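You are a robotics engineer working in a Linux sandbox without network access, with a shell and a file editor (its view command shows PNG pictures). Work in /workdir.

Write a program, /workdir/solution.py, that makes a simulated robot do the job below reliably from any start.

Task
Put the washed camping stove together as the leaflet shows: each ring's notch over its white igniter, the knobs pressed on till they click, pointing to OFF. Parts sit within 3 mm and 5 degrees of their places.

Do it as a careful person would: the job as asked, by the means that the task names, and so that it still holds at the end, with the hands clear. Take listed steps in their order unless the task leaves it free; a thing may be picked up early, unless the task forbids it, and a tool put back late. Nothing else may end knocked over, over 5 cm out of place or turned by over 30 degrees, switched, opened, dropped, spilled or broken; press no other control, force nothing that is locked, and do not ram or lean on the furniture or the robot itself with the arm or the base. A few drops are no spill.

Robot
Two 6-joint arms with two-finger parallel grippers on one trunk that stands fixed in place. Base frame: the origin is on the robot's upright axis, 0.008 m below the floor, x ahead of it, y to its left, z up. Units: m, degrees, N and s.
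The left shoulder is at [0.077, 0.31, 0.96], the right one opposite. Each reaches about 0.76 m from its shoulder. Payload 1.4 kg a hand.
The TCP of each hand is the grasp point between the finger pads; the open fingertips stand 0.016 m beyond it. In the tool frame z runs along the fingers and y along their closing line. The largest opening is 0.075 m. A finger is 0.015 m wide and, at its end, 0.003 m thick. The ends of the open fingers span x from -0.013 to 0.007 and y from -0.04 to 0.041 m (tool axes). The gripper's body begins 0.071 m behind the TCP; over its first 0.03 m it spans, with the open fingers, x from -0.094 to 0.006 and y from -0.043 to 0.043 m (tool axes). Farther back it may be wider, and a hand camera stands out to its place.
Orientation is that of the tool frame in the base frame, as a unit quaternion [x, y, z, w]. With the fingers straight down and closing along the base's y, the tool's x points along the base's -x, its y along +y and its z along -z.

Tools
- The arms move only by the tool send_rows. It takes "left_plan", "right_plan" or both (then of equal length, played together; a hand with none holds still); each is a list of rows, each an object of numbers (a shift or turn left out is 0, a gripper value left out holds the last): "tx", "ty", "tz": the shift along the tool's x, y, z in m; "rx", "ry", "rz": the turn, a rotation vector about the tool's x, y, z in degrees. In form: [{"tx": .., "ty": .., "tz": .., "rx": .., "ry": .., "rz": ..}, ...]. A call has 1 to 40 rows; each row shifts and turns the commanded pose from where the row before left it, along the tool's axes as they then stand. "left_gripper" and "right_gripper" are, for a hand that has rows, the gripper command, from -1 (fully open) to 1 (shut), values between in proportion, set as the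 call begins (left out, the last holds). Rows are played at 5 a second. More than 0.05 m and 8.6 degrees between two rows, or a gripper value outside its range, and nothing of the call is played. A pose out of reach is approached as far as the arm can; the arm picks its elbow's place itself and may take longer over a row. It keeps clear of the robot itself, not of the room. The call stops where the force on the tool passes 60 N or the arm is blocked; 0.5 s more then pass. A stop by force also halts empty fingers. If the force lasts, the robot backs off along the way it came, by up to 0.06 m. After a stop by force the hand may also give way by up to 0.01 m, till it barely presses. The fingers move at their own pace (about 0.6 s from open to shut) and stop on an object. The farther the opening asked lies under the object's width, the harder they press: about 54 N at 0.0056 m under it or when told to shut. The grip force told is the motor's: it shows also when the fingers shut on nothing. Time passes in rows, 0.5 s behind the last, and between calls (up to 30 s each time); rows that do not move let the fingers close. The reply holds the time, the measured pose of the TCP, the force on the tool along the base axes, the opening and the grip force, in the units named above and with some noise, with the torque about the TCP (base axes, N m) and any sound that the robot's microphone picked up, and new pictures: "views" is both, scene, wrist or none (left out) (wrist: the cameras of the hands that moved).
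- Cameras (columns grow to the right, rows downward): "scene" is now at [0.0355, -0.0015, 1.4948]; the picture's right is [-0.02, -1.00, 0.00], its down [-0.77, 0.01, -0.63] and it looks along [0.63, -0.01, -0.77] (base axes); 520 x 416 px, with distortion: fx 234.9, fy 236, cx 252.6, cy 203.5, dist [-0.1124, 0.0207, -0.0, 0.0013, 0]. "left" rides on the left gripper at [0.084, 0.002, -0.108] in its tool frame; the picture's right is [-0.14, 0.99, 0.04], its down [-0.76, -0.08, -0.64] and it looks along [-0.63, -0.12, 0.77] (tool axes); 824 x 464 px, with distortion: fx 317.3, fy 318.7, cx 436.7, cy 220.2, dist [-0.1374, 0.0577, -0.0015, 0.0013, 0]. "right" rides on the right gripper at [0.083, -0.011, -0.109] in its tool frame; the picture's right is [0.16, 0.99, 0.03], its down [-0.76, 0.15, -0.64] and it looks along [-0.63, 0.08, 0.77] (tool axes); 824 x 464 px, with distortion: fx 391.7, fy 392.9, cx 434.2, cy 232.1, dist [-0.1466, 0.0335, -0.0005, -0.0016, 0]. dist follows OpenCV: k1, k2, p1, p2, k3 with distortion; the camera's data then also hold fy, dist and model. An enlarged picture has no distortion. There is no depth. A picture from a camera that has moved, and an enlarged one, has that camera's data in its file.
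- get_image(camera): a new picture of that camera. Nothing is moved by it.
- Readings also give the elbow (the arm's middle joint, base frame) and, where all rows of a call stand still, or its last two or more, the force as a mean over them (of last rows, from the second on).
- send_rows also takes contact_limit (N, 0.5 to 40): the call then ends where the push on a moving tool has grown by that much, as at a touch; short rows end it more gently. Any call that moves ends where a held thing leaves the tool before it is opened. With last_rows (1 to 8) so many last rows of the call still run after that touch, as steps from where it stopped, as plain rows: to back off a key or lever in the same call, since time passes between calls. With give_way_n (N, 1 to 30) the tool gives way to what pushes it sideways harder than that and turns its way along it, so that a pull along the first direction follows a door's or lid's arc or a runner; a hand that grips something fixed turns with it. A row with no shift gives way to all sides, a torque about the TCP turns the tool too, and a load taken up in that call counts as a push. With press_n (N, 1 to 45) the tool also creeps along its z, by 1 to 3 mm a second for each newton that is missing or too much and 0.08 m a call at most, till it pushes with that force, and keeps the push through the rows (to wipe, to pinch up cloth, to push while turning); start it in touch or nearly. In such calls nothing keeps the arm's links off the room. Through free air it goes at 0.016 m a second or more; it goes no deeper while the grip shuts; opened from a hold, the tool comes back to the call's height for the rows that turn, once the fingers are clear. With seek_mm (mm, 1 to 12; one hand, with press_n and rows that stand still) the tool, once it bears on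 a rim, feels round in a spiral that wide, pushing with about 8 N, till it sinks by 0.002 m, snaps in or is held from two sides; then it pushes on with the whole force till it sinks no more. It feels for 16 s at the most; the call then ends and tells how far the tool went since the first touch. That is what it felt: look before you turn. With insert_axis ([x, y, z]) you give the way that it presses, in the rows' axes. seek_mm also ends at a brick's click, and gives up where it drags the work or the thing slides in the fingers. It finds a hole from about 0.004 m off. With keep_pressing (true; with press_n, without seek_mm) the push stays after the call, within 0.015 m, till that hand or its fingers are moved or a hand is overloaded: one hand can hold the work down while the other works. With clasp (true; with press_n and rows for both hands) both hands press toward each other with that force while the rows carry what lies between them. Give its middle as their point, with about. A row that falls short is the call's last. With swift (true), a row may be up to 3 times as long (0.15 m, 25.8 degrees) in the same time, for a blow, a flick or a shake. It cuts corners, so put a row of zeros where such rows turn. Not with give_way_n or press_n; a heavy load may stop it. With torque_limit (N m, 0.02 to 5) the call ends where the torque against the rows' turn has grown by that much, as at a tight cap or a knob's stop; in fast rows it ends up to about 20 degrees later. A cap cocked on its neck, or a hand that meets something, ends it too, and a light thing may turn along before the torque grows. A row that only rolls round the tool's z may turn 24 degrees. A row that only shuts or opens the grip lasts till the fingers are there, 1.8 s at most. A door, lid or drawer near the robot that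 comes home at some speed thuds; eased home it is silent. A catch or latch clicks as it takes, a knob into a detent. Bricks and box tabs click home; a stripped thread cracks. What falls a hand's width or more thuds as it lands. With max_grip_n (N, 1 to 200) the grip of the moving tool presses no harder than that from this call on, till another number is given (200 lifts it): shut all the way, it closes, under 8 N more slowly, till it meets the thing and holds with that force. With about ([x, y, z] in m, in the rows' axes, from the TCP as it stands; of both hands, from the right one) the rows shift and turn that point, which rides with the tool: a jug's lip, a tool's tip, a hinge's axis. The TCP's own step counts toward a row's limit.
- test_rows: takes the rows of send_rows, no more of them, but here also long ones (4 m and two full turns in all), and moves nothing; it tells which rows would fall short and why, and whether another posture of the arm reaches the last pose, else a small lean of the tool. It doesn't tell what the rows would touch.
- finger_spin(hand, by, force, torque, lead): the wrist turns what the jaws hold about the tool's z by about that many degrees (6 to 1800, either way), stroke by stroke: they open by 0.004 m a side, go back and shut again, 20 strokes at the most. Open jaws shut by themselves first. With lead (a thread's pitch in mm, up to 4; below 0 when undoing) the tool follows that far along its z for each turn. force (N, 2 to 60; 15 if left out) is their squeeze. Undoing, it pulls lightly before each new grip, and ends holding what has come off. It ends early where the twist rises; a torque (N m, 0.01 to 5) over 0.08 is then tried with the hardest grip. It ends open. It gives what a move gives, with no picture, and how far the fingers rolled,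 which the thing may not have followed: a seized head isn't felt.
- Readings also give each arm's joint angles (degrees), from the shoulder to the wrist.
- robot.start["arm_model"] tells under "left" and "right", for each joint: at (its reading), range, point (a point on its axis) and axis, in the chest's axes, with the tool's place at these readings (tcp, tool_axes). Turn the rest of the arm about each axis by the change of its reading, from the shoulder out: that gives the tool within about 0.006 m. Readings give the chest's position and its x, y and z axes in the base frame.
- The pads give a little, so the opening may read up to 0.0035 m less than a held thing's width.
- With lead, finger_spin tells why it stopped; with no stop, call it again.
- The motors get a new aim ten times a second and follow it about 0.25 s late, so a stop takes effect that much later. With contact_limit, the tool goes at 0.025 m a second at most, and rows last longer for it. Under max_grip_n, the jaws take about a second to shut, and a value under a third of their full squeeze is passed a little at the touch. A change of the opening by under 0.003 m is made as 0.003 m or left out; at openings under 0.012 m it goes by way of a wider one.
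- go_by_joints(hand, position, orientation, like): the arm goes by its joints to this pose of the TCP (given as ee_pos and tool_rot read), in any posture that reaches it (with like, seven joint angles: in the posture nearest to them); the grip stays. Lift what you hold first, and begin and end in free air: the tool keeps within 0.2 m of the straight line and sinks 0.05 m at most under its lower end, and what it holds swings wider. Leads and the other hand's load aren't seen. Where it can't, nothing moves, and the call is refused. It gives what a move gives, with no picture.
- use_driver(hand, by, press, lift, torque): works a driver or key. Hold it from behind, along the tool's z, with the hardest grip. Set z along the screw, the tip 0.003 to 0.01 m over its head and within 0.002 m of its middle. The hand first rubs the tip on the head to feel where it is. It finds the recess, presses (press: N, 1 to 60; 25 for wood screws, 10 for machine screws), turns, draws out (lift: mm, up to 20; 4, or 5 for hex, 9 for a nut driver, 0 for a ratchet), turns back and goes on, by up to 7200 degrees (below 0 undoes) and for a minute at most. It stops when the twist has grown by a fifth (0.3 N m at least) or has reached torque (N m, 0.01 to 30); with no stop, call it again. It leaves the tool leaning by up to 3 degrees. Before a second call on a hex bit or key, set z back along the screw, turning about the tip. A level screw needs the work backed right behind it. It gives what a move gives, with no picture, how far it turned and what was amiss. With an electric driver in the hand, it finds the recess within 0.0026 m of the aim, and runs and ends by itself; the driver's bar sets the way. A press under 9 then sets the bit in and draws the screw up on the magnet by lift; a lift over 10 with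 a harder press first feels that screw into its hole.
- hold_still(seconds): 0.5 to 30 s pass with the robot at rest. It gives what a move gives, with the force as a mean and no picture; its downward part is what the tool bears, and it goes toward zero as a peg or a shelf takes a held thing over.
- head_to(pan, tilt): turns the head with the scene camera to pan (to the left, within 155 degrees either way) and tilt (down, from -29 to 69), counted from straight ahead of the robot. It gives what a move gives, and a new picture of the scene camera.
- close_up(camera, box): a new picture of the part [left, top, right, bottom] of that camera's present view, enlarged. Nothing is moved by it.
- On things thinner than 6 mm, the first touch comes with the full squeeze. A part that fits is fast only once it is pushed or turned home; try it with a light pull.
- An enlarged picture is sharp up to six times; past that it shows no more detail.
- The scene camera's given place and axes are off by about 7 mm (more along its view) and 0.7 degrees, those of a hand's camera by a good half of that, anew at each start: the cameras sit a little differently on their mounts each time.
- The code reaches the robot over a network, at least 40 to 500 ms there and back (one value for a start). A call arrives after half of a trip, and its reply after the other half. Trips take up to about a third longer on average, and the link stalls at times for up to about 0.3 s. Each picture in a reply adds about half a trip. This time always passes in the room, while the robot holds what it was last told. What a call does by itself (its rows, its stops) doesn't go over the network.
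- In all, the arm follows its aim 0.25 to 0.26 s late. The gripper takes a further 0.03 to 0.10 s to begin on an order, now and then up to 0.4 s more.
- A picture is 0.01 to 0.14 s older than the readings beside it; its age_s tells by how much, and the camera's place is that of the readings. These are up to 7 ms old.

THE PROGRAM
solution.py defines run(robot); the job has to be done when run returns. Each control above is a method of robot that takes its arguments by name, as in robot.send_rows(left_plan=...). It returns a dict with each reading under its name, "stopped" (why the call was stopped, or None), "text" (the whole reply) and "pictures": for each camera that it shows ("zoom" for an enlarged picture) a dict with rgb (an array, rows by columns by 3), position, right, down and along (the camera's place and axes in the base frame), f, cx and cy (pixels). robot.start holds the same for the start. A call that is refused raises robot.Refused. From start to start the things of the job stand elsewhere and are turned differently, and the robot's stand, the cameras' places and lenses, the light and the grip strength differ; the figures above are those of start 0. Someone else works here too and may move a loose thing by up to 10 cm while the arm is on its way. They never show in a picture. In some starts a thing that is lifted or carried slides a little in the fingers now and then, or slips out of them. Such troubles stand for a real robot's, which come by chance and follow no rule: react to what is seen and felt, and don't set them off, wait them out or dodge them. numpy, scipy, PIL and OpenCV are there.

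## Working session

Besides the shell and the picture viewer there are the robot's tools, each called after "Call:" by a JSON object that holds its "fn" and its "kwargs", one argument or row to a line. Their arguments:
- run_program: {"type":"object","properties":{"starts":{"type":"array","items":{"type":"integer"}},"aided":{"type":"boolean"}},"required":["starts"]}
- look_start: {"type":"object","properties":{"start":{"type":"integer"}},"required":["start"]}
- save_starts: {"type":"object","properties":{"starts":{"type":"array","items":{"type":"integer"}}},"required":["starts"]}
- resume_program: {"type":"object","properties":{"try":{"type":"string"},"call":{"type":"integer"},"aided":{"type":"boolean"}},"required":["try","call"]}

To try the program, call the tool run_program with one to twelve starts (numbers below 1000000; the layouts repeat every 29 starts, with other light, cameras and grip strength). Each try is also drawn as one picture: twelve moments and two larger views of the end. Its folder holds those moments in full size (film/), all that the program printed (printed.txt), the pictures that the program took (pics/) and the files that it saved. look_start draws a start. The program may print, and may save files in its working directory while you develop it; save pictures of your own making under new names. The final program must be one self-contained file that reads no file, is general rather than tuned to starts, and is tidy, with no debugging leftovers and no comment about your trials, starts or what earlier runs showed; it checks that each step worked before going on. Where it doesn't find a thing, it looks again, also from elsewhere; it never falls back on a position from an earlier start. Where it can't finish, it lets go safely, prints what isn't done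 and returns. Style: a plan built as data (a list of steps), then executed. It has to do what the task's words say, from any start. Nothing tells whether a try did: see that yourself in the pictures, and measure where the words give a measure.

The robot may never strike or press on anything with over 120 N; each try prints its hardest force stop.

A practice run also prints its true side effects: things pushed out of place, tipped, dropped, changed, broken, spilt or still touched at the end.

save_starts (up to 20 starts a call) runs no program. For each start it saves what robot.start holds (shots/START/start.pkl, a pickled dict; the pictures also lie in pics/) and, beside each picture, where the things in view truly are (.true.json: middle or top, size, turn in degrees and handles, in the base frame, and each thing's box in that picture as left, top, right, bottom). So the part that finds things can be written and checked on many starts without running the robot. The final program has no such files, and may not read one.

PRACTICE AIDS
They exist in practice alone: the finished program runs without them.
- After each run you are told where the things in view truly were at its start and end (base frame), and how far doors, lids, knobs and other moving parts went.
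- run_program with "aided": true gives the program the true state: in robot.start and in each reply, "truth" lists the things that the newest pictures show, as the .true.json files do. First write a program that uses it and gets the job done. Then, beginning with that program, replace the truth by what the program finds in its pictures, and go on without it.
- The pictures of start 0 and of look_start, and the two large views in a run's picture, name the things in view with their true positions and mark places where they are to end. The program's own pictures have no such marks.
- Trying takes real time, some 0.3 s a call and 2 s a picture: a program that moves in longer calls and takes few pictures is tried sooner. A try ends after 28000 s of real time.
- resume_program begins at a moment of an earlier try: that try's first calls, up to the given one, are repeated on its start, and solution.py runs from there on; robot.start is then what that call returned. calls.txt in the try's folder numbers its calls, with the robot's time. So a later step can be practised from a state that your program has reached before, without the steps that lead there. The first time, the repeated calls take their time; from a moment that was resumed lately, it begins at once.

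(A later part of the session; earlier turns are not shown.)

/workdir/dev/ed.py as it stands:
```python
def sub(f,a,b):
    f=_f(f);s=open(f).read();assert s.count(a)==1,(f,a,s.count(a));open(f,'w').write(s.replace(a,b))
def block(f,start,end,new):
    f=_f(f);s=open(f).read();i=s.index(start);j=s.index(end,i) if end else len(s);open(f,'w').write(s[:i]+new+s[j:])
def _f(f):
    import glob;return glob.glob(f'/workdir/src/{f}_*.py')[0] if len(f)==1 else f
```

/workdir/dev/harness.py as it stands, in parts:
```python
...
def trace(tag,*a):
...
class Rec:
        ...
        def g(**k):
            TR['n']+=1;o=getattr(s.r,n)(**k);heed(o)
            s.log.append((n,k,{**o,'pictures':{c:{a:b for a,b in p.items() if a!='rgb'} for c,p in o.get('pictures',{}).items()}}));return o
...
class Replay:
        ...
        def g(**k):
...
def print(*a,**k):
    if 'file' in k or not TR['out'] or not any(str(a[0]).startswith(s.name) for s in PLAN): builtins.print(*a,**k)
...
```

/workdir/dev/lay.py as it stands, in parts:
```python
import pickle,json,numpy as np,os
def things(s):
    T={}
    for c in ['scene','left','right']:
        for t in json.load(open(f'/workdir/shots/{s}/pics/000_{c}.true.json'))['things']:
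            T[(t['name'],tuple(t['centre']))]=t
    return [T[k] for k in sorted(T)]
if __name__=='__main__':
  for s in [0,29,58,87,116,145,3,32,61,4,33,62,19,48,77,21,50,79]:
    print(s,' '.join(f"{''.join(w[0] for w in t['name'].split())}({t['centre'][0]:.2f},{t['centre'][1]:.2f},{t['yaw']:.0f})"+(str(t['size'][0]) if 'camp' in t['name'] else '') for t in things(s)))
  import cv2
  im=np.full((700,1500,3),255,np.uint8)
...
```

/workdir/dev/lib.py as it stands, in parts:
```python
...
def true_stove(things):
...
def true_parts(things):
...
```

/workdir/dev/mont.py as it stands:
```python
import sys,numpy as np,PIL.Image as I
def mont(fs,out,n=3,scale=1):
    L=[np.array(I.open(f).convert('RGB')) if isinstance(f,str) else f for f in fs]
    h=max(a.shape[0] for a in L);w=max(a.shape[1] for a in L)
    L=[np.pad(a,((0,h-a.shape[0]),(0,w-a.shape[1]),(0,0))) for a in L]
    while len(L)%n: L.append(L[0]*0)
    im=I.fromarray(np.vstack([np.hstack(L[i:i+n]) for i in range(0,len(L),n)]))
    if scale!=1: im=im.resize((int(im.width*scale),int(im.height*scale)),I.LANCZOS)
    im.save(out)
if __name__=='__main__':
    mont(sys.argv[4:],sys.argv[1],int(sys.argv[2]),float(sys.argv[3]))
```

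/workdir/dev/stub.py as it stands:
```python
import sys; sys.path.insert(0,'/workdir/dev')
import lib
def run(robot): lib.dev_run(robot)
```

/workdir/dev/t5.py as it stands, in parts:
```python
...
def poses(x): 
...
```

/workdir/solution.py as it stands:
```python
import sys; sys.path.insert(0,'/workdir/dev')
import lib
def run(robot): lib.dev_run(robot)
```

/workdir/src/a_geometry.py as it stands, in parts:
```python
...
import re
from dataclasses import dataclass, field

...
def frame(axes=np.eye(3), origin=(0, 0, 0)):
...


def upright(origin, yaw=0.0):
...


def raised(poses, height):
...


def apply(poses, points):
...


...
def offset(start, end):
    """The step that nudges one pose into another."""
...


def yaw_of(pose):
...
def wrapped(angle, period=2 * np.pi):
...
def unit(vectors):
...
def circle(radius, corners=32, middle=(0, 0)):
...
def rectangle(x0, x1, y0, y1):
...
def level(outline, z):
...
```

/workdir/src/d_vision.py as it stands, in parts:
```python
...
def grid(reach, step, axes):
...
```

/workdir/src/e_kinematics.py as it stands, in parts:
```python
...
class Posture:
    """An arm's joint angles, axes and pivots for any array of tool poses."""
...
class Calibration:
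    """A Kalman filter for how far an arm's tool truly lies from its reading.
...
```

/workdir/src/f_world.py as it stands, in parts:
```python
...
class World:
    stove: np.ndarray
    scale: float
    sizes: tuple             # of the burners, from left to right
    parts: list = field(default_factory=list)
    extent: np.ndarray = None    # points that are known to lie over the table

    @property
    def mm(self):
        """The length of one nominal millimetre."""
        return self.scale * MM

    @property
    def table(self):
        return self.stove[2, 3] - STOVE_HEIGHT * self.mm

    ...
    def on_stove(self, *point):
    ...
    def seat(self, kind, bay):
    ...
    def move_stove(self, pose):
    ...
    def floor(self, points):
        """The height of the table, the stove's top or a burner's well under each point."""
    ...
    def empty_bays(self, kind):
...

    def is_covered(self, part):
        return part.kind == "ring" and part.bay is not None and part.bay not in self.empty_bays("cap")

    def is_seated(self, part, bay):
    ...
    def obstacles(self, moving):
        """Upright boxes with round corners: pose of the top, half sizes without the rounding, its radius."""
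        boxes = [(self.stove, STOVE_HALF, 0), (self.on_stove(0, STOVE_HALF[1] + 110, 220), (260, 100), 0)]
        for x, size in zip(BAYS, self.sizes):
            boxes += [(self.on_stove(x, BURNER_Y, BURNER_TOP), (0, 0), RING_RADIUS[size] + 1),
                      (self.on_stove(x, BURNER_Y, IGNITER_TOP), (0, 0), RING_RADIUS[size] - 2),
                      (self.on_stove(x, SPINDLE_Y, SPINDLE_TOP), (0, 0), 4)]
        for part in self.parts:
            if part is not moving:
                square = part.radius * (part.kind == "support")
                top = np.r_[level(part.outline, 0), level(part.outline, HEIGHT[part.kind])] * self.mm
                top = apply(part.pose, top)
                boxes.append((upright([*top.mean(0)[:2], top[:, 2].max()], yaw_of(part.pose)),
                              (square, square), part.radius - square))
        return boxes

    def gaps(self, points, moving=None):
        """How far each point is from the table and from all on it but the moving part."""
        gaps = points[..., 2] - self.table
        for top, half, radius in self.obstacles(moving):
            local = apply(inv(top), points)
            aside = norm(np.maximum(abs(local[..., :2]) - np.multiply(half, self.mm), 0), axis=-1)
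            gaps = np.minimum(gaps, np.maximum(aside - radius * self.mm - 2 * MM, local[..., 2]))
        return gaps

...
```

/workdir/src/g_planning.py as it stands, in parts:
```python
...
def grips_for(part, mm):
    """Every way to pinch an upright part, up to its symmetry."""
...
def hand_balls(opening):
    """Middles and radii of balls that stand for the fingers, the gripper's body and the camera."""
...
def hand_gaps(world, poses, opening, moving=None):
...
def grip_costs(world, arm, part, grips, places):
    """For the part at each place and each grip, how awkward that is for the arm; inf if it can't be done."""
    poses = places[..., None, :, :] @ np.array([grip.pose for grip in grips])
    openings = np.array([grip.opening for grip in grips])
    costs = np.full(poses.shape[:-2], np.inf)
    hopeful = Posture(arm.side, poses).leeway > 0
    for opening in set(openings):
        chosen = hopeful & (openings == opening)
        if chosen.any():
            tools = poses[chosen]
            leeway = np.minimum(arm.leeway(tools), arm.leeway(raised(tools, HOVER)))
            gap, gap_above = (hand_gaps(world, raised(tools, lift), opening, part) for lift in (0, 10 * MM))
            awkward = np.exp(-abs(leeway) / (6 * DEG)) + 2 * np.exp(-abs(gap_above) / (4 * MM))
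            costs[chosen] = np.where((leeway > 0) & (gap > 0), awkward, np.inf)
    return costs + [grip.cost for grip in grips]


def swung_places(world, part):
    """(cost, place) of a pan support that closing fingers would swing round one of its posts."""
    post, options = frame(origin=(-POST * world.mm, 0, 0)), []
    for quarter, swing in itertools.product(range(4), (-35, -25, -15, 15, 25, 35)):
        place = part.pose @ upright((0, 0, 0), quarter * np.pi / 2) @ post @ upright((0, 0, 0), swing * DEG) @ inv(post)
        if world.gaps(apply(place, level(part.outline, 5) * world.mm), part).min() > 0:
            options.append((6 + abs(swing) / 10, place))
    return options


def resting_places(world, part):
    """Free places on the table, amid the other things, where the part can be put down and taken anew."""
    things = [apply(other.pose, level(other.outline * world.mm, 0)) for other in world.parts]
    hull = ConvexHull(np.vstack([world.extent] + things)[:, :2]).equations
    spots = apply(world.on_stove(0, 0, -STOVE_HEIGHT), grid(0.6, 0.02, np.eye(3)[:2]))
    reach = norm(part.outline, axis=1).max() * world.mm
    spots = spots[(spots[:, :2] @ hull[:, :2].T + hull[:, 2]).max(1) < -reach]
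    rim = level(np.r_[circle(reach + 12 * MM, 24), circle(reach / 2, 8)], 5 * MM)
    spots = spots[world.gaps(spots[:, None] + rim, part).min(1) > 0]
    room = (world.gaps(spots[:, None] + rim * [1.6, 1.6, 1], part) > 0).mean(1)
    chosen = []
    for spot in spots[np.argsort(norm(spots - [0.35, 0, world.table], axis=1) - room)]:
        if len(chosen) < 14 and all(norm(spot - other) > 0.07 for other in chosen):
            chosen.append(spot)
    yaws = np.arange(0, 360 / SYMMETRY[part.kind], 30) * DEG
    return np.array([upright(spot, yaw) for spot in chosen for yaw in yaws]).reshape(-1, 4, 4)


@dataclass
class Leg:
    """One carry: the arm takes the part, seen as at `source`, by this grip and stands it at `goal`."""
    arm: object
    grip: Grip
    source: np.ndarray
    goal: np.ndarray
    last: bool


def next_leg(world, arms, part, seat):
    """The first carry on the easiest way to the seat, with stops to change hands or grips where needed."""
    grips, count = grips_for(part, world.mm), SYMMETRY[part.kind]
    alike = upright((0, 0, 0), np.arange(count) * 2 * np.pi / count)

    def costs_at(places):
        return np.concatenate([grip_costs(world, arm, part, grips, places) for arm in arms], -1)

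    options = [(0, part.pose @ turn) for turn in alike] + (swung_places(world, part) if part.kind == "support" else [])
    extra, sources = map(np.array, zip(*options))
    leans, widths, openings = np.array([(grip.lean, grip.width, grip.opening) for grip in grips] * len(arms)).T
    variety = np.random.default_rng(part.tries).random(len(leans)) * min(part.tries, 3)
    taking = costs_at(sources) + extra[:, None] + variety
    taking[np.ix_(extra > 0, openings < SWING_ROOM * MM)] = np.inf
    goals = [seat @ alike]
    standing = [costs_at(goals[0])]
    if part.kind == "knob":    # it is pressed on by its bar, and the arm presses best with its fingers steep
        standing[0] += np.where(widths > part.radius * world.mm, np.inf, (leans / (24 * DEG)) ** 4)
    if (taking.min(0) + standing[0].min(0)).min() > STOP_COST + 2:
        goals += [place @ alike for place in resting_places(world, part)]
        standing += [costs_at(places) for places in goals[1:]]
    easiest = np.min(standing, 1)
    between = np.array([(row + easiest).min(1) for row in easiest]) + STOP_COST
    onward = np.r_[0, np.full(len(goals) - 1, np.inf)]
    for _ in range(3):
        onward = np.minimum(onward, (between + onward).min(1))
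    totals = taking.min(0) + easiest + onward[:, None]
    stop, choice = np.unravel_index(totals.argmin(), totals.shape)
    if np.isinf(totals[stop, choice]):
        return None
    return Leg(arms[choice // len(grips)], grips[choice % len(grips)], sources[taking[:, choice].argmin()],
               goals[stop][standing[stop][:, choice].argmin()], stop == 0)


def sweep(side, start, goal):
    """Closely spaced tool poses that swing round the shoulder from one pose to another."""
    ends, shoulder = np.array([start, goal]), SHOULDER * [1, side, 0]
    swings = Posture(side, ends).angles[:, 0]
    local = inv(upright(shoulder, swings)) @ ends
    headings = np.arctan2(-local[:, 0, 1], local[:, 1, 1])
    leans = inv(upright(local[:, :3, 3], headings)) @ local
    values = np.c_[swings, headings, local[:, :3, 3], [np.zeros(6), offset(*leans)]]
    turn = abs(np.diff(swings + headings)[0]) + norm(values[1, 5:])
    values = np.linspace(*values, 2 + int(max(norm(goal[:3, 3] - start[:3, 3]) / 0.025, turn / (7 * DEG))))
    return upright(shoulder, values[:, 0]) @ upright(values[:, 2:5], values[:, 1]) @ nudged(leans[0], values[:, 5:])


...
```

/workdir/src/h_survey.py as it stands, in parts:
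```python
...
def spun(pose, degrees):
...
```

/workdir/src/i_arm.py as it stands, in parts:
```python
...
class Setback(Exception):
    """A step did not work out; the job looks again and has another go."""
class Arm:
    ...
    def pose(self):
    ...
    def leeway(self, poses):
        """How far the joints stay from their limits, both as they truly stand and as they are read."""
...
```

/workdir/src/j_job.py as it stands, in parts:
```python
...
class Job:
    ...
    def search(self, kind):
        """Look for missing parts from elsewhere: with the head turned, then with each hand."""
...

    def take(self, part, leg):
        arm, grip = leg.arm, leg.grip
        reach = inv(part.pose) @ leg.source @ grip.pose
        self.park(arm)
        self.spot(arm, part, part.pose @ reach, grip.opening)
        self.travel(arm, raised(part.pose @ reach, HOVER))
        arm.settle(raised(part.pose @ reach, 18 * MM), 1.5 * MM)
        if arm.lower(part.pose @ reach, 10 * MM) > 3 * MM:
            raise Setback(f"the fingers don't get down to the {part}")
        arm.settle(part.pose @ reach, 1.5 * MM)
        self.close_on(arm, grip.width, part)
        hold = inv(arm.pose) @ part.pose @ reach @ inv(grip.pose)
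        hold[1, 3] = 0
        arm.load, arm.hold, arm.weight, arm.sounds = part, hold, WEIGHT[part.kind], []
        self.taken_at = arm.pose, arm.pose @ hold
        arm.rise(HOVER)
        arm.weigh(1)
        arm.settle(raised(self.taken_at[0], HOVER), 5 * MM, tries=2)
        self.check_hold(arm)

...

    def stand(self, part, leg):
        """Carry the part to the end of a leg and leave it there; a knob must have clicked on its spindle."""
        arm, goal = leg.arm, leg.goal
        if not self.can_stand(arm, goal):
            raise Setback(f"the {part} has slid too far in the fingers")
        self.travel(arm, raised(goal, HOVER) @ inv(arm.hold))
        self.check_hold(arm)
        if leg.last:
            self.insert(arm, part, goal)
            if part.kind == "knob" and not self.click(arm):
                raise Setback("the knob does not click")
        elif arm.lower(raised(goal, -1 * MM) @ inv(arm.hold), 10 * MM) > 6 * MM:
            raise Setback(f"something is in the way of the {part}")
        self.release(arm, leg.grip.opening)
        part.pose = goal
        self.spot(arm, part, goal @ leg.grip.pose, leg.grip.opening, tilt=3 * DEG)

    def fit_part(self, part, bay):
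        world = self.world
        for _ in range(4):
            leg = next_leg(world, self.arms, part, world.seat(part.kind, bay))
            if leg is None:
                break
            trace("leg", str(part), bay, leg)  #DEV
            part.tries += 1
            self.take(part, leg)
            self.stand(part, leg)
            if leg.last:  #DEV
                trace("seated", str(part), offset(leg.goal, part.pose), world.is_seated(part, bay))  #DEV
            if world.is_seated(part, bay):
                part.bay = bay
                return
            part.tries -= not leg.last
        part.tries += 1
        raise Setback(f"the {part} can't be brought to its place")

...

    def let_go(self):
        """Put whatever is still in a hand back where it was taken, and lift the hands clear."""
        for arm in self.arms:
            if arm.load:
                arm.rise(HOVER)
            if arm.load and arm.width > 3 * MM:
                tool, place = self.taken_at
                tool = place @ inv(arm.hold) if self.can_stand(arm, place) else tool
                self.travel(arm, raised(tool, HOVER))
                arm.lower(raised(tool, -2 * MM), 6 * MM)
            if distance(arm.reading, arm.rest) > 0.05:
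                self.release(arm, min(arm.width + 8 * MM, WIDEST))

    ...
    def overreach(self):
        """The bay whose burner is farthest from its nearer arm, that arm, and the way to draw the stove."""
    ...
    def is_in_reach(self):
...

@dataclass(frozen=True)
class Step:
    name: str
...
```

```bash
cd /workdir/dev && python - <<'E'
from ed import *
sub('f','''(self.on_stove(0, STOVE_HALF[1] + 110, 220), (260, 100), 0)]''','''(self.on_stove(0, STOVE_HALF[1], -10), (STOVE_HALF[0] - 20, 22), 0),
                 (self.on_stove(0, 320, 220), (260, 100), 0)]    # the stove, its gas inlet, the leaflet''')
sub('g','''            tools = poses[chosen]
''','''            tools, places_of = np.unique(poses[chosen].round(6), axis=0, return_inverse=True)
''')
sub('g','awkward, np.inf)\n','awkward, np.inf)[places_of.ravel()]\n')
block('g','def resting_places','@dataclass\nclass Leg','''def resting_places(world, part):
    """Free, level places amid the other things or on the stove, where the part can be put down and taken anew."""
    things = [apply(other.pose, level(other.outline * world.mm, 0)) for other in world.parts]
    hull = ConvexHull(np.vstack([world.extent] + things)[:, :2]).equations
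    spots = apply(world.stove, grid(0.6, 0.02, np.eye(3)[:2]))
    reach = norm(part.outline, axis=1).max() * world.mm
    spots = spots[(spots[:, :2] @ hull[:, :2].T + hull[:, 2]).max(1) < -reach]
    spots[:, 2] = world.floor(spots)
    rim = level(np.r_[circle(reach + 12 * MM, 24), circle(reach / 2, 8)], 3 * MM)
    is_level = (world.floor(spots[:, None] + level(circle(reach), 0)) == spots[:, 2:]).all(1)
    spots = spots[is_level & (world.gaps(spots[:, None] + rim, part).min(1) > 0)]
    room = (world.gaps(spots[:, None] + rim * [1.6, 1.6, 1], part) > 0).mean(1)
    chosen = []
    for spot in spots[np.argsort(norm(spots - [0.35, 0, world.table], axis=1) - room)]:
        if len(chosen) < 20 and all(norm(spot - other) > 0.06 for other in chosen):
            chosen.append(spot)
    yaws = np.arange(0, 360 / SYMMETRY[part.kind], 30) * DEG
    return np.array([upright(spot, yaw) for spot in chosen for yaw in yaws]).reshape(-1, 4, 4)


''')
sub('g','''def next_leg(world, arms, part, seat):
    """The first carry on the easiest way to the seat, with stops to change hands or grips where needed."""
''','''def next_leg(world, arms, part, seat, shunned=None):
    """The first carry on the easiest way to the seat, with stops to change hands or grips where needed.

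    With shunned points, the way begins with a stop that is clear of them.
    """
''')
sub('g','    if (taking.min(0) + standing','    if shunned is not None or (taking.min(0) + standing')
sub('g','''    totals = taking.min(0) + easiest''','''    if shunned is not None:
        apart = norm(np.array(goals)[:, :1, :2, 3] - shunned[:, :2], axis=2).min(1)
        onward[0] = onward[apart < 1.4 * part.radius * world.mm + 0.01] = np.inf
    totals = taking.min(0) + easiest''')
sub('g','def sweep(','''def clearing_leg(world, arms, part, seat):
    """A carry that takes another loose part out of the way of the hand that is to fetch this one."""
    fixed = [other for other in world.parts if other.bay is not None or other is part]
    wish = next_leg(replace(world, parts=fixed), arms, part, seat)
    for other in world.parts:
        if wish and other not in fixed:
            tool, opening = wish.source @ wish.grip.pose, wish.grip.opening
            if hand_gaps(replace(world, parts=[other]), tool, opening) < 0:
                shunned = apply(tool, hand_balls(opening)[0])
                return next_leg(world, arms, other, world.seat(other.kind, world.bay_for(other)), shunned)
    return None


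def sweep(''')
sub('g','''    arm: object
''','''    part: Part
    arm: object
''')
sub('g','return Leg(arms[choice // len(grips)], grips[choice % len(grips)], sources','return Leg(part, arms[choice // len(grips)], grips[choice % len(grips)], sources')
sub('a','import dataclass, field','import dataclass, field, replace')
sub('f','    def is_covered(','''    def loose(self, kind):
        return [part for part in self.parts if part.kind == kind and part.bay is None]

    def bay_for(self, part):
        """Where a loose part belongs; those that are all alike keep their order from left to right."""
        if part.size:
            return self.sizes.index(part.size)
        return self.empty_bays(part.kind)[sum(other.pose[1, 3] > part.pose[1, 3] for other in self.loose(part.kind))]

    def is_covered(''')
sub('j','''    def take(self, part, leg):
        arm, grip = leg.arm, leg.grip''','''    def take(self, leg):
        part, arm, grip = leg.part, leg.arm, leg.grip''')
sub('j','def stand(self, part, leg)','def stand(self, leg)')
sub('j','arm, goal = leg.arm, leg.goal','part, arm, goal = leg.part, leg.arm, leg.goal')
block('j','    def fit_part(','    def let_go','''    def fit_part(self, part):
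        world, bay = self.world, self.world.bay_for(part)
        for _ in range(6):
            errand = world, self.arms, part, world.seat(part.kind, bay)
            leg = next_leg(*errand) or clearing_leg(*errand)
            if leg is None:
                break
            trace("leg", str(leg.part), bay, leg)  #DEV
            part.tries += 1
            self.take(leg)
            self.stand(leg)
            if leg.last:  #DEV
                trace("seated", str(part), offset(leg.goal, part.pose), world.is_seated(part, bay))  #DEV
            if world.is_seated(part, bay):
                part.bay = bay
                return
            part.tries -= not leg.last
        part.tries += 1
        raise Setback(f"the {part} can't be brought to its place")

    def fit_all(self, kind):
        if any(part.kind == kind for part in self.missing):
            self.search(kind)
        for part in sorted(self.world.loose(kind), key=lambda part: (part.tries, part.pose[0, 3])):
            self.fit_part(part)

''')
E
cat > mk.py <<'E'
from lib import *
import lay
L={}
def add(s,T):
    if len(T)==13 and s%29 not in L:
        W,sc=true_stove(T);z=W[2,3]-.0582*sc;L[s%29]=(raised(W,-.0582*sc),true_parts(T))
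for s in sorted(map(int,os.listdir('/workdir/shots'))): add(s,lay.things(s))
for d in glob.glob('/workdir/runs/0[12]*'):
    s=int(d.split('start')[1])
    if s%29 not in L and os.path.exists(d+'/log.pkl'):
        for l in pickle.load(open(d+'/log.pkl','rb')):
            add(s,(l if isinstance(l,dict) else l[2]).get('truth') or [])
print(sorted(set(range(29))-set(L)),[round(v[0][2,3],3) for v in L.values()]);pickle.dump(L,open('/workdir/dev/layouts.pkl','wb'))
E
python mk.py
cat > p3.py <<'E'
# offline job at planning level: p3.py seeds move
from lib import *
import lib,copy
L=pickle.load(open('/workdir/dev/layouts.pkl','rb'));S=pickle.load(open('/workdir/shots/0/start.pkl','rb'))
lib.trace=lambda *a:None
class Rb: start=S
class J(Job):
    def take(s,g): s.o+=('*'+g.part.kind[0] if g.part is not s.cur else '')+g.arm.name[0].upper()+str(round(g.grip.lean/DEG))+('t' if g.grip.opening-g.grip.width<.008 else '')+('~' if norm(g.source[:3,3]-g.part.pose[:3,3])>.001 else '')
    def stand(s,g): g.part.pose=g.goal;s.o+='^'*int(not g.last and g.goal[2,3]>s.world.table+.02)
    def fit_part(s,p): s.cur=p;s.o+=' '+p.kind[0]+str(s.world.bay_for(p));Job.fit_part(s,p)
def make(seed,move,scale=None):
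    rng=np.random.default_rng(seed);W,P=copy.deepcopy(L[seed%29]);sc=scale or rng.uniform(.92,1.08)
    j=J(Rb);j.missing=[];w=j.world=World(raised(W,.0582*sc),sc,('medium','small','large'),P);j.stove_home=w.stove;j.o=''
    for a in j.arms: a.calibration.errors=rng.normal(size=36)*Calibration.SPREAD*.6
    for p in P:
        if p.kind!='support': p.pose=spun(p.pose,rng.uniform(0,360))
    w.extent=np.vstack([apply(W,level(rectangle(-240,240,-120,120)*w.mm,0))]+[apply(p.pose,level(p.outline*w.mm,0)) for p in w.parts])
    while move:
        p=P[rng.integers(12)];a=rng.uniform(0,7);Q=frame(origin=rng.uniform(.04,.1)*np.array([np.cos(a),np.sin(a),0]))@p.pose
        if w.gaps(apply(Q,level(np.r_[p.outline,p.outline/2],3)*w.mm),p).min()>.005: p.pose=Q;j.o+=f'[{p}]';break
    if not j.is_in_reach(): d=j.overreach()[2];w.move_stove(frame(origin=d)@w.stove);j.o+=f'draw{norm(d)*1e3:.0f}'
    return j
def play(j):
    for kind in KINDS:
        for i in range(5):
            try: j.fit_all(kind);break
            except Setback: j.o+='!'
        else:
            for p in j.world.loose(kind):
                j.o+=f' FAIL({p} {p.pose[:2,3]})'
                if os.environ.get('WHY'): import why;why.why(j,p,j.world.bay_for(p))
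                b=j.world.bay_for(p);p.pose,p.bay=j.world.seat(kind,b),b
if __name__=='__main__':
  for seed in eval(sys.argv[1]):
    if seed%29 not in L: continue
    t=time.time();j=make(seed,int(sys.argv[2]),float(sys.argv[3]) if len(sys.argv)>3 else None);play(j)
    W=j.o.split();print(seed,seed%29,'%.2f'%j.world.scale,*[x for x in W if not re.fullmatch(r'[a-z]\d([LR]-?\d+){1,2}',x) or re.search('6[05]',x)],f'legs {len(re.findall("[LR]-?[0-9]",j.o))}',round(time.time()-t),flush=True)
E
python p3.py "range(0,29,2)" 0 1.08 > /tmp/a & python p3.py "range(1,29,2)" 0 1.08 >/tmp/b; wait; sort -n /tmp/a /tmp/b
```

```text
[4] [np.float64(0.748), np.float64(0.74), np.float64(0.732), np.float64(0.74), np.float64(0.731), np.float64(0.73), np.float64(0.744), np.float64(0.736), np.float64(0.736), np.float64(0.742), np.float64(0.736), np.float64(0.745), np.float64(0.734), np.float64(0.73), np.float64(0.738), np.float64(0.749), np.float64(0.747), np.float64(0.749), np.float64(0.738), np.float64(0.746), np.float64(0.736), np.float64(0.738), np.float64(0.732), np.float64(0.734), np.float64(0.736), np.float64(0.748), np.float64(0.732), np.float64(0.732)]Traceback (most recent call last):
  File "/workdir/dev/p3.py", line 36, in <module>
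    t=time.time();j=make(seed,int(sys.argv[2]),float(sys.argv[3]) if len(sys.argv)>3 else None);play(j)
                    ~~~~^^^^^^^^^^^^^^^^^^^^^^^^^^^^^^^^^^^^^^^^^^^^^^^^^^^^^^^^^^^^^^^^^^^^^^^
  File "/workdir/dev/p3.py", line 14, in make
    for a in j.arms: a.calibration.errors=rng.normal(size=36)*Calibration.SPREAD*.6
                                          ~~~~~~~~~~~~~~~~~~~^~~~~~~~~~~~~~~~~~~
ValueError: operands could not be broadcast together with shapes (36,) (33,) 
Traceback (most recent call last):
  File "/workdir/dev/p3.py", line 36, in <module>
    t=time.time();j=make(seed,int(sys.argv[2]),float(sys.argv[3]) if len(sys.argv)>3 else None);play(j)
                    ~~~~^^^^^^^^^^^^^^^^^^^^^^^^^^^^^^^^^^^^^^^^^^^^^^^^^^^^^^^^^^^^^^^^^^^^^^^
  File "/workdir/dev/p3.py", line 14, in make
    for a in j.arms: a.calibration.errors=rng.normal(size=36)*Calibration.SPREAD*.6
                                          ~~~~~~~~~~~~~~~~~~~^~~~~~~~~~~~~~~~~~~
ValueError: operands could not be broadcast together with shapes (36,) (33,) 
```

```bash
cd /workdir/dev && sed -i 's/size=36/size=33/' p3.py; cat > pp.sh <<'E'
#!/bin/bash
cd /workdir/dev; python p3.py "range($1,$2,2)" $3 $4 > /tmp/a & python p3.py "range($1+1,$2,2)" $3 $4 >/tmp/b; wait; sort -n /tmp/a /tmp/b | grep -E "${5:-.}"
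E
chmod +x pp.sh; ./pp.sh 0 29 0 1.08
```

```text
Still running in the background as job /tmp/bash_jobs.1000/ccb5fc01cdc6 (pid 5362).
```

```bash
sleep 120; sort -n /tmp/a /tmp/b
```

```text
0 0 1.08 s1L45~ legs 16 64
1 1 1.08 s1! s1! s1! s1! s1! FAIL(support [0.8 0.28]) legs 14 49
2 2 1.08 legs 14 18
3 3 1.08 draw40 r0! r0! r0! r0! r0! FAIL(medium ring [0.5 0.15]) c1! c1! c1! c1! c1! FAIL(small cap [0.51 0.05]) s2R55~ k0L40^L10 legs 13 123
5 5 1.08 k1L20^L10 legs 16 69
6 6 1.08 legs 16 58
7 7 1.08 r0R20^L20 legs 15 61
8 8 1.08 r0R10^L15 legs 16 85
9 9 1.08 r0R20^L20 legs 16 81
10 10 1.08 s2R55~ legs 15 66
11 11 1.08 legs 14 26
12 12 1.08 legs 17 99
13 13 1.08 r1L27^L40 legs 16 77
14 14 1.08 r1R34^L20 legs 14 36
15 15 1.08 r2L20^R27 legs 14 39
16 16 1.08 k0L10^L10 legs 14 51
17 17 1.08 r0R27^L27 s2R55~ legs 14 15
18 18 1.08 r2R20^R27 legs 14 28
19 19 1.08 legs 14 28
20 20 1.08 legs 14 55
22 22 1.08 r2L10^R40 legs 16 65
```

```bash
cd /workdir/dev; sleep 150; sort -n /tmp/a /tmp/b | tail -7; pkill -f p3.py; python -m cProfile -s cumtime p3.py "[5]" 0 1.08 | grep -E "src|linalg|numeric|_[a-z]+\.py" | head -14 | cut -c1-130
```

```text
19 19 1.08 legs 14 28
20 20 1.08 legs 14 55
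21 21 1.08 draw39 r1R20^L50 r2L20^R40 r0R15^L40 k1! k0! k1! k0! k1! FAIL(knob [0.51 0.08]) FAIL(knob [ 0.5 -0.1]) legs 14 200
22 22 1.08 r2L10^R40 legs 16 65
24 24 1.08 legs 16 94
26 26 1.08 legs 17 79
28 28 1.08 k0L10^L10 legs 13 28
        4    0.000    0.000   92.319   23.080 j_job.py:306(fit_all)
       12    0.004    0.000   92.318    7.693 j_job.py:286(fit_part)
       16    0.108    0.007   92.306    5.769 g_planning.py:120(next_leg)
      956    0.019    0.000   91.555    0.096 g_planning.py:128(costs_at)
     1912    0.658    0.000   91.536    0.048 g_planning.py:62(grip_costs)
    14163    0.024    0.000   66.432    0.005 g_planning.py:73(<genexpr>)
     9442    0.107    0.000   66.082    0.007 g_planning.py:57(hand_gaps)
     9522   10.540    0.001   65.581    0.007 f_world.py:122(gaps)
     9442    0.097    0.000   21.534    0.002 i_arm.py:44(leeway)
   302408    2.807    0.000   19.538    0.000 _linalg.py:2623(norm)
     9442    0.067    0.000   18.505    0.002 e_kinematics.py:84(reading_for)
     9522    0.941    0.000   17.690    0.002 f_world.py:105(obstacles)
    28326    0.458    0.000   16.829    0.001 e_kinematics.py:77(correction)
    39682    3.468    0.000   11.665    0.000 e_kinematics.py:20(__init__)
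```

```bash
cd /workdir/dev && python - <<'E'
from ed import *
sub('f','''        for top, half, radius in self.obstacles(moving):
            local = apply(inv(top), points)
            aside = norm(np.maximum(abs(local[..., :2]) - np.multiply(half, self.mm), 0), axis=-1)
            gaps = np.minimum(gaps, np.maximum(aside - radius * self.mm - 2 * MM, local[..., 2]))
''','''        flat = points[..., :2] @ [1, 1j]
        for top, (length, width), radius in self.obstacles(moving):
            local = (flat - top[:2, 3] @ [1, 1j]) * np.exp(-1j * yaw_of(top))
            x, y = np.maximum(abs(local.real) - length * self.mm, 0), np.maximum(abs(local.imag) - width * self.mm, 0)
            aside = np.sqrt(x * x + y * y) - radius * self.mm - 2 * MM
            gaps = np.minimum(gaps, np.maximum(aside, points[..., 2] - top[2, 3]))
''')
sub('g','''    return np.array([upright(spot, yaw) for spot in chosen for yaw in yaws]).reshape(-1, 4, 4)''','''    return [upright(spot, yaws) for spot in chosen]''')
block('g','    goals = [seat @ alike]','    easiest =','''    goals = (seat @ alike)[None]
    standing = costs_at(goals)
    if part.kind == "knob":    # it is pressed on by its bar, and the arm presses best with its fingers steep
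        standing += np.where(widths > part.radius * world.mm, np.inf, (leans / (24 * DEG)) ** 4)
    if shunned is not None or (taking.min(0) + standing[0].min(0)).min() > STOP_COST + 2:
        for places in resting_places(world, part):
            goals = np.r_[goals, places[:, None] @ alike]
            standing = np.r_[standing, costs_at(places[:, None] @ alike)]
''')
sub('g','np.min(standing, 1)','standing.min(1)')
sub('g','np.array(goals)[:, :1','goals[:, :1')
E
sed -i 's/,.rest.,len(resting_places(w,part)))/,"rest",[p[0,:3,3].round(2).tolist() for p in resting_places(w,part)][:20] if os.environ.get("WHY")=="2" else "")/' why.py; WHY=1 python p3.py "[5,1,3]" 0 1.08 > /tmp/a & WHY=1 python p3.py "[21]" 0 1.08; wait; cat /tmp/a
```

```text
knob [0.51 0.08 0.73] in stove [ -37.72 -121.13] rest 
  left src r 0.504 n 0 best lean 55 lw 41.6 gap -2.7 ball [-21.  15.  -2.] [-32.  43. 117. -32.  23. -17.] [-32.  42. 118. -30.  25. -18.]
  left seat r 0.511 n 264 best lean 65 lw 33.0 gap 6.9 ball [ 6. 12. 16.] [-13.  34. 127. -45.   8.  -4.] [-13.  32. 127. -43.   9.  -5.]
  right src r 0.591 n 0 best lean 55 lw 38.5 gap -2.7 ball [-21.  15.  -2.] [ 49.  61.  75.   3. -41.  38.] [ 51.  62.  73.   6. -40.  39.]
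  right seat r 0.709 n 10 best lean 65 lw 9.1 gap 6.6 ball [ 6. 25. 16.] [ 50.  74.  47.  -4. -22.  11.] [ 52.  75.  44.  -2. -22.  12.]
knob [ 0.5  -0.1   0.73] in stove [ 130.96 -115.67] rest 
  left src r 0.599 n 0 best lean 34 lw 19.0 gap -3.1 ball [-29.  20. -11.] [-45.  66.  55.  27.  13. -20.] [-44.  63.  58.  28.  15. -21.]
  left seat r 0.554 n 154 best lean 65 lw 49.0 gap 6.9 ball [ 6. 12. 16.] [-36.  41. 110. -33.  28. -14.] [-36.  39. 111. -31.  30. -16.]
  right src r 0.485 n 0 best lean 34 lw 56.2 gap -3.1 ball [-29.  20. -11.] [ 30.  46.  93.  17. -26.  46.] [ 32.  45.  94.  19. -25.  48.]
  right seat r 0.591 n 100 best lean 65 lw 38.1 gap 6.9 ball [ 6. 12. 16.] [ 45.  51.  88. -13. -44.  27.] [ 47.  51.  87. -11. -44.  28.]
21 21 1.08 draw39 r1R20^L50 r2L20^R40 r0R15^L40 k1! k0! k1! k0! k1! FAIL(knob [0.51 0.08]) FAIL(knob [ 0.5 -0.1]) legs 14 18
5 5 1.08 k1L20^L10 legs 16 6
support [0.8  0.28 0.74] in stove [-308.64  122.76] rest 
  left src r 0.738 n 0 best lean 65 lw 27.1 gap -11.2 ball [  91.  -15. -130.] [ -3.  70.  63. -18.   6.  -3.] [ -4.  73.  61. -16.   8.  -1.]
  left seat r 0.665 n 42 best lean 55 lw 45.5 gap 29.0 ball [ 6. 10. 16.] [-36.  47.  84.  -4.  20. -15.] [-37.  51.  81.  -2.  22. -14.]
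  right seat r 0.641 n 42 best lean 55 lw 39.6 gap 29.0 ball [ 6. 10. 16.] [ 38.  50.  76.  10. -38.  33.] [ 39.  52.  76.  11. -38.  35.]
1 1 1.08 s1! s1! s1! s1! s1! FAIL(support [0.8 0.28]) legs 14 5
medium ring [0.5  0.15 0.73] in stove [  30.45 -125.08] rest 
  left src r 0.459 n 0 best lean 60 lw 30.7 gap -2.3 ball [-13. -35.   7.] [-30.  42. 127. -39.  38. -27.] [-33.  40. 129. -39.  40. -27.]
  left seat r 0.565 n 98 best lean 60 lw 28.4 gap 4.1 ball [ 6. 31. 16.] [ 21.  55.  74.  18. -54.  51.] [ 19.  52.  79.  17. -53.  53.]
  right src r 0.630 n 0 best lean 60 lw 38.2 gap -2.3 ball [-13. -35.   7.] [ 53.  65.  75. -14. -32.  21.] [ 53.  64.  72. -11. -34.  21.]
small cap [0.51 0.05 0.73] in stove [ 129.83 -130.92] rest 
  left src r 0.519 n 0 best lean 45 lw 44.0 gap -1.8 ball [-13. -29.   7.] [-38.  53.  90.   9.  36. -47.] [-41.  51.  92.   9.  38. -47.]
  left seat r 0.600 n 76 best lean 55 lw 41.9 gap 6.1 ball [ 6. 28. 16.] [-15.  52.  78.   4.  34. -28.] [-18.  49.  82.   3.  35. -27.]
  right src r 0.573 n 0 best lean 45 lw 50.5 gap -1.8 ball [-13. -29.   7.] [ 41.  56.  87.  -5. -15.  16.] [ 41.  55.  85.  -3. -16.  16.]
3 3 1.08 draw40 r0! r0! r0! r0! r0! FAIL(medium ring [0.5 0.15]) c1! c1! c1! c1! c1! FAIL(small cap [0.51 0.05]) s2R55~ k0L40^L10 legs 13 14
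```

```bash
cd /workdir/dev && python - <<'E'
from ed import *
sub('p3.py',"j.o+=f'draw{norm(d)*1e3:.0f}'","""j.o+=f'draw{norm(d)*1e3:.0f}'
    for p in P:
        while 'draw' in j.o and replace(w,parts=[]).gaps(apply(p.pose,level(p.outline,3)*w.mm)).min()<-.002: p.pose=frame(origin=unit(d)*.001)@p.pose""")
E
cat > p4.py <<'E'
from p3 import *
j=make(int(sys.argv[1]),int(sys.argv[2]),float(sys.argv[3]) or None);w=j.world;xy=eval(sys.argv[4])
p=min(w.parts,key=lambda p:norm(p.pose[:2,3]-xy))
for q in w.parts:
    if q is not p and KINDS.index(q.kind)<=KINDS.index(p.kind): q.b=w.bay_for(q)
for q in w.parts:
    if hasattr(q,'b'): q.pose,q.bay=w.seat(q.kind,q.b),q.b
n=SYMMETRY[p.kind];O=[(0,spun(p.pose,360*k/n)) for k in range(n)]+(swung_places(w,p) if p.kind=='support' else []);R=[]
for c,P in O:
  for g in grips_for(p,w.mm):
    if c and g.opening<.026: continue
    T=P@g.pose
    for a in j.arms:
      if Posture(a.side,T).leeway>-.3:
        lw=min(a.leeway(T),a.leeway(raised(T,HOVER)));m,r=hand_balls(round(g.opening,3));G=w.gaps(apply(T,m),p)-r
        R.append((min(lw/DEG,G.min()/MM),a.name,c,round(g.lean/DEG),round(g.opening*1e3),round(lw/DEG),round(G.min()/MM,1),(m[G.argmin()]/MM).round(),(apply(inv(w.stove)@T,m[G.argmin()])/w.mm).round(),(Posture(a.side,T).angles/DEG).round()))
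for r in sorted(R,key=lambda r:-r[0])[:8]: print(*r[1:])
print([c for c,P in O if c])
E
python p4.py 1 0 1.08 .8,.28; python p3.py "[3,21]" 0 1.08
```

```text
left 0 65 20 27 -11.2 [  91.  -15. -130.] [-245.  -60.  -41.] [ -3.  70.  63. -18.   6.  -3.]
left 0 65 13 27 -11.2 [  91.  -15. -130.] [-245.  -60.  -41.] [ -3.  70.  63. -18.   6.  -3.]
left 0 60 20 20 -11.6 [  91.  -15. -130.] [-245.  -61.  -28.] [-3. 71. 56. -7.  6. -3.]
left 0 60 13 20 -11.6 [  91.  -15. -130.] [-245.  -61.  -28.] [-3. 71. 56. -7.  6. -3.]
left 0 55 20 9 -11.7 [  91.  -15. -130.] [-245.  -61.  -14.] [-3. 74. 46.  5.  6. -4.]
left 0 55 13 9 -11.7 [  91.  -15. -130.] [-245.  -61.  -14.] [-3. 74. 46.  5.  6. -4.]
left 0 65 20 32 -13.7 [  91.  -15. -130.] [-243.  -68.  -41.] [ -3.  68.  68. -20.   7.  -3.]
left 0 65 13 32 -13.7 [  91.  -15. -130.] [-243.  -68.  -41.] [ -3.  68.  68. -20.   7.  -3.]
[9.5, 8.5, 7.5, 9.5, 8.5, 7.5, 7.5, 8.5, 9.5, 9.5]
3 3 1.08 draw40 r0! r0! r0! r0! r0! FAIL(medium ring [0.5 0.15]) c1! c1! c1! c1! c1! FAIL(small cap [0.51 0.05]) s2R55~ k0L40^L10 legs 13 14
21 21 1.08 draw39 r1R20^L50 r2L20^R40 r0R15^L40 k1! k0! k1! k0! k1! FAIL(knob [0.51 0.08]) FAIL(knob [ 0.5 -0.1]) legs 14 16
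```

```bash
cd /workdir/dev && python - <<'E'
from ed import *
sub('f','''            x, y = np.maximum(abs(local.real) - length * self.mm, 0), np.maximum(abs(local.imag) - width * self.mm, 0)
            aside = np.sqrt(x * x + y * y) - radius * self.mm - 2 * MM
            gaps = np.minimum(gaps, np.maximum(aside, points[..., 2] - top[2, 3]))
''','''            x, y = abs(local.real) - length * self.mm, abs(local.imag) - width * self.mm
            aside = np.where((x > 0) & (y > 0), np.sqrt(x * x + y * y), np.maximum(x, y)) - radius * self.mm
            gaps = np.minimum(gaps, np.maximum(aside - self.margin, points[..., 2] - top[2, 3]))
''')
sub('f','''lie over the table
''','''lie over the table
    margin: float = 2 * MM       # kept beside things
''')
sub('g','''    def costs_at(places):
        return np.concatenate([grip_costs(world, arm, part, grips, places) for arm in arms], -1)
''','''    def costs_at(places, amid):
        return np.concatenate([grip_costs(amid, arm, part, grips, places) for arm in arms], -1)
''')
sub('g','taking = costs_at(sources)','taking = costs_at(sources, world)')
sub('g','''    goals = (seat @ alike)[None]
    standing = costs_at(goals)''','''    goals, roomy = (seat @ alike)[None], replace(world, margin=World.margin)
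    standing = costs_at(goals, roomy)''')
sub('g','resting_places(world, part):\n            goals','resting_places(roomy, part):\n            goals')
sub('g','costs_at(places[:, None] @ alike)]','costs_at(places[:, None] @ alike, roomy)]')
sub('g','(-35, -25, -15, 15, 25, 35)','(-35, -25, -15, -8, 8, 15, 25, 35)')
sub('g','def sweep(','''def plan_leg(world, arms, part, seat):
    """What to carry next for the sake of a part; only where all else fails may the hand brush past things."""
    for margin in World.margin - np.arange(4) * 3 * MM:
        errand = replace(world, margin=margin), arms, part, seat
        if leg := next_leg(*errand) or clearing_leg(*errand):
            trace("margin", margin)  #DEV
            return leg
    return None


def sweep(''')
sub('j','''            errand = world, self.arms, part, world.seat(part.kind, bay)
            leg = next_leg(*errand) or clearing_leg(*errand)
''','''            leg = plan_leg(world, self.arms, part, world.seat(part.kind, bay))
''')
sub('p3.py','lib.trace=lambda *a:None','''def _tr(tag,*a):
    if tag=='margin' and a[0]<.0019: TR['job'].o+=f'(m{a[0]*1e3:.0f})'
lib.trace=_tr''')
E
./pp.sh 0 29 0 1.08 '[!*(~]|6[05]'; ./pp.sh 29 58 0 0.92 '[!*(~]|6[05]'
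```

```text
0 0 1.08 s1L45~ legs 16 5
1 1 1.08 s1! s1! s1! s1! s1! FAIL(support [0.8 0.28]) legs 14 7
3 3 1.08 draw40 r0L27^L27 c2*sR27L50 k0L40^L10 legs 17 5
10 10 1.08 s2R55~ legs 15 6
17 17 1.08 r0R27^L27 s2R55~ legs 14 2
23 23 1.08 k1! k1! k1! k1! k1! FAIL(knob [0.55 0.18]) legs 12 69
27 27 1.08 c1(m-1)R20tR27 legs 13 3
29 0 0.92 s1L45~ legs 16 5
30 1 0.92 s1L60 legs 15 5
32 3 0.92 draw23 s2R55~ legs 14 3
39 10 0.92 s2L60~ legs 16 7
46 17 0.92 s2R55~ legs 14 4
50 21 0.92 draw34 r2L34^R40 s1L60 k0L20t legs 16 5
```

```bash
cd /workdir/dev && sed -i 's/^p=min(w.parts/w.margin=float(sys.argv[5])*MM\np=min(w.parts/; s/\[:8\]: print/[:5]: print/' p4.py; python p4.py 1 0 1.08 .8,.28 -7; python p4.py 23 0 1.08 .55,.18 2; WHY=1 python p3.py "[23]" 0 1.08; python - <<'E'
from lib import *
import lay
for s in (1,30,291,23):
    T=lay.things(s);W,sc=true_stove(T);print(s,round(sc,3),[(str(p),((inv(W)@p.pose)[:2,3]/sc*1e3).round(),round(wrapped(yaw_of(inv(W)@p.pose)/DEG,90))) for p in true_parts(T) if p.kind==('knob' if s==23 else 'support')])
E
```

```text
left 0 65 20 27 -2.2 [  91.  -15. -130.] [-245.  -60.  -41.] [ -3.  70.  63. -18.   6.  -3.]
left 0 65 13 27 -2.2 [  91.  -15. -130.] [-245.  -60.  -41.] [ -3.  70.  63. -18.   6.  -3.]
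left 0 60 20 20 -2.6 [  91.  -15. -130.] [-245.  -61.  -28.] [-3. 71. 56. -7.  6. -3.]
left 0 60 13 20 -2.6 [  91.  -15. -130.] [-245.  -61.  -28.] [-3. 71. 56. -7.  6. -3.]
left 0 55 20 9 -2.7 [  91.  -15. -130.] [-245.  -61.  -14.] [-3. 74. 46.  5.  6. -4.]
[9.5, 8.5, 7.5, 6.8, 9.5, 8.5, 7.5, 6.8, 9.5, 8.5, 7.5, 6.8, 8.5, 9.5, 7.5, 8.5, 9.5]
left 0 -10 18 17 -9.3 [ 6. 11. 16.] [-233.  -59.  -42.] [ -5.  64.  55.  61. -10. -90.]
left 0 -10 25 17 -9.5 [ 6. 15. 16.] [-233.  -62.  -42.] [ -5.  64.  55.  61. -10. -90.]
left 0 -10 44 19 -10.2 [ 6. 24. 16.] [-232.  -71.  -54.] [ -5.  65.  55.  59. -10. -90.]
left 0 -10 51 19 -10.5 [ 6. 28. 16.] [-232.  -74.  -54.] [ -5.  65.  55.  59. -10. -90.]
left 0 0 18 16 -12.5 [  7.  20. -19.] [-232.  -67.  -12.] [ -8.  64.  54.  63.   0. -93.]
[]
knob [0.55 0.18 0.75] in stove [-238.25  -48.83] rest 
  left src r 0.507 n 0 best lean -10 lw 17.5 gap -9.3 ball [ 6. 11. 16.] [ -5.  64.  55.  61. -10. -90.] [ -5.  65.  54.  62. -11. -88.]
  left seat r 0.551 n 144 best lean 65 lw 44.4 gap 6.9 ball [ 6. 12. 16.] [-51.  41. 106. -24.  38. -21.] [-52.  41. 107. -25.  35. -19.]
  right src r 0.690 n 0 best lean 55 lw 0.1 gap -41.5 ball [  7. -33. -19.] [ 48.  79.  41.   7. -19.  14.] [ 47.  83.  34.   9. -17.  13.]
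  right seat r 0.475 n 292 best lean 10 lw 14.5 gap 7.0 ball [ 6. 12. 16.] [29. 51. 61. 60. -6. 37.] [27. 55. 55. 61. -5. 37.]
23 23 1.08 k1! k1! k1! k1! k1! FAIL(knob [0.55 0.18]) legs 12 73
1 0.996 [('support', array([-357.,  -78.]), 28), ('support', array([374., 147.]), 3), ('support', array([-335.,  133.]), 15)]
30 0.996 [('support', array([-357.,  -78.]), 28), ('support', array([374., 147.]), 3), ('support', array([-335.,  133.]), 15)]
291 0.996 [('support', array([-357.,  -78.]), 28), ('support', array([374., 147.]), 3), ('support', array([-335.,  133.]), 15)]
23 0.935 [('knob', array([ 395., -145.]), 25), ('knob', array([-295., -234.]), 5), ('knob', array([-275.,  -56.]), -11)]
```

```bash
cd /workdir/dev && sed -i 's/L\[s%29\]=(raised(W,-.0582\*sc),true_parts(T))/L[s%29]=(raised(W,-.0582*sc),true_parts(T),sc)/' mk.py && python mk.py >/dev/null; python - <<'E'
from lib import *
import lay
for s in (0,145,6,296,17,307,2,292): print(s,round(true_stove(lay.things(s))[1] or 0,3),end='; ')
L=pickle.load(open('layouts.pkl','rb'));print()
print('stove',np.percentile([[*W[:2,3],yaw_of(W)/DEG,sc] for W,P,sc in L.values()],[0,10,50,90,100],axis=0).T)
im=np.full((520,1400,3),255,np.uint8);col={'ring':(0,160,255),'cap':(0,0,0),'knob':(255,0,0),'support':(0,160,0)}
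for k in KINDS:
    o=[]
    for W,P,sc in L.values():
        w=World(raised(W,.0582*sc),sc,('medium','small','large'),P,margin=0)
        for p in P:
            if p.kind==k:
                o.append([w.gaps(apply(p.pose,level(p.outline,0)*w.mm)*[1,1,0]+[0,0,w.table+.0],p).min()*0+min(norm(apply(p.pose,level(p.outline,0)*w.mm)[:,None,:2]-apply(q.pose,level(q.outline,0)*w.mm)[:,:2],axis=2).min() for q in P if q is not p)*1e3,min(norm(p.pose[:2,3]-[.077,y]) for y in(.31,-.31)),p.pose[0,3],abs(p.pose[1,3])])
                cv2.circle(im,(int(350-p.pose[1,3]*520),int(560-p.pose[0,3]*520)),3,col[k],-1);q=(inv(W)@p.pose)[:2,3]/sc;cv2.circle(im,(int(1050+q[0]*600),int(200-q[1]*600)),3,col[k],-1)
    print(k,np.percentile(o,[0,10,50,90,100],axis=0).T.round(2).tolist())
cv2.rectangle(im,(1050-144,200-72),(1050+144,200+72),(0,0,255));cv2.imwrite('../v/a.png',im[:450])
E
```

```text
0 0.965; 145 0.965; 6 1.042; 296 1.042; 17 0.938; 307 0.938; 2 1.081; 292 1.081; 
stove [[   0.51    0.54    0.57    0.63    0.68]
 [  -0.08   -0.02    0.08    0.21    0.29]
 [-102.   -100.3   -88.5   -79.    -76.  ]
 [   0.93    0.96    1.03    1.08    1.08]]
ring [[17.73, 23.39, 44.74, 85.31, 117.08], [0.23, 0.27, 0.38, 0.47, 0.59], [0.28, 0.34, 0.42, 0.53, 0.67], [0.0, 0.06, 0.28, 0.41, 0.49]]
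cap [[14.88, 20.57, 40.8, 82.34, 154.58], [0.2, 0.28, 0.36, 0.47, 0.52], [0.27, 0.33, 0.39, 0.48, 0.6], [0.0, 0.03, 0.18, 0.36, 0.5]]
support [[15.92, 25.99, 53.53, 114.35, 147.02], [0.32, 0.42, 0.58, 0.69, 0.73], [0.32, 0.42, 0.64, 0.74, 0.8], [0.06, 0.23, 0.44, 0.6, 0.69]]
knob [[14.88, 21.56, 46.58, 81.72, 170.86], [0.22, 0.29, 0.39, 0.53, 0.63], [0.3, 0.33, 0.42, 0.6, 0.71], [0.0, 0.06, 0.21, 0.4, 0.56]]
```

View /workdir/v/a.png

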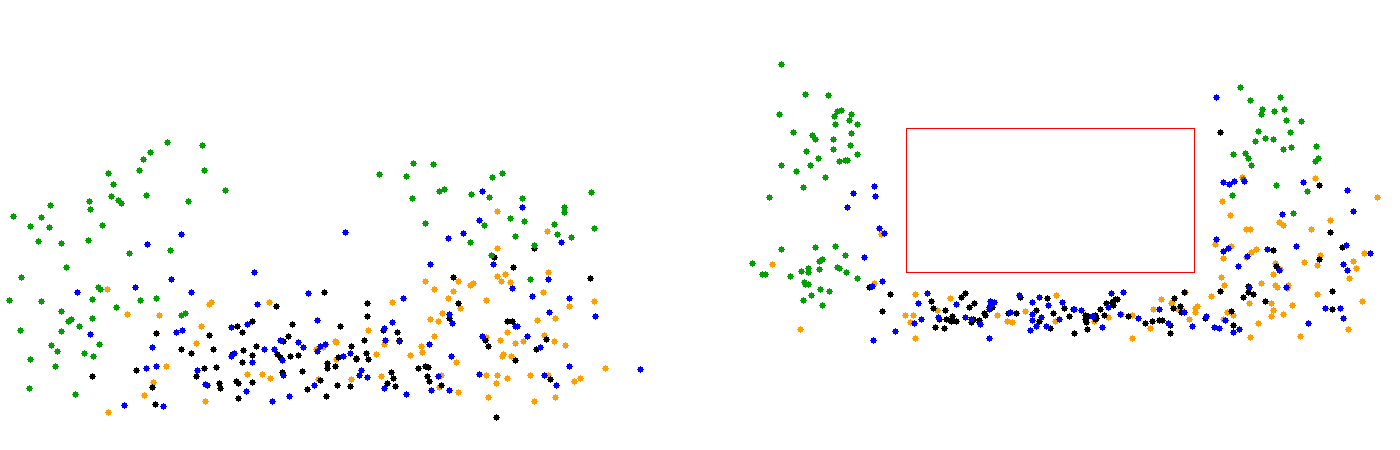

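```bash
cd /workdir/dev && python - <<'E'
from ed import *
sub('p3.py',"W,P=copy.deepcopy(L[seed%29]);sc=scale or rng.uniform(.92,1.08)","""W,P,sc=copy.deepcopy(L[seed%29])
    while seed>=1000:
        W2=upright([rng.uniform(.51,.68),rng.uniform(-.08,.29),W[2,3]],rng.uniform(-103,-76)*DEG);Q=[W2@inv(W)@p.pose for p in P]
        if all(.2<min(norm(q[:2,3]-[.077,y]) for y in(.31,-.31))<(.735 if p.kind=='support' else .64) and q[0,3]>.26 for p,q in zip(P,Q)):
            W=W2
            for p,q in zip(P,Q): p.pose=q
            break""")
sub('p3.py',"for i in range(5):","for i in range(3):")
E
./pp.sh 0 29 0 0 '[!*(~]|6[05]'; ./pp.sh 1000 1058 0 0 '[!*(]'
```

```text
0 0 0.96 s1L45~ legs 16 6
3 3 1.06 draw39 r0L27^L27 c2*sR27L50 legs 16 6
10 10 0.97 s2R55~ legs 15 6
17 17 0.94 s2R50~ legs 13 2
1042 27 1.05 c1(m-1)R45t legs 16 7
```

```bash
cd /workdir/dev && timeout 570 ./pp.sh 58 145 1 0 '[!*(]' | cut -c1-150; cp stub.py ../solution.py
```

```text
(no output)
```

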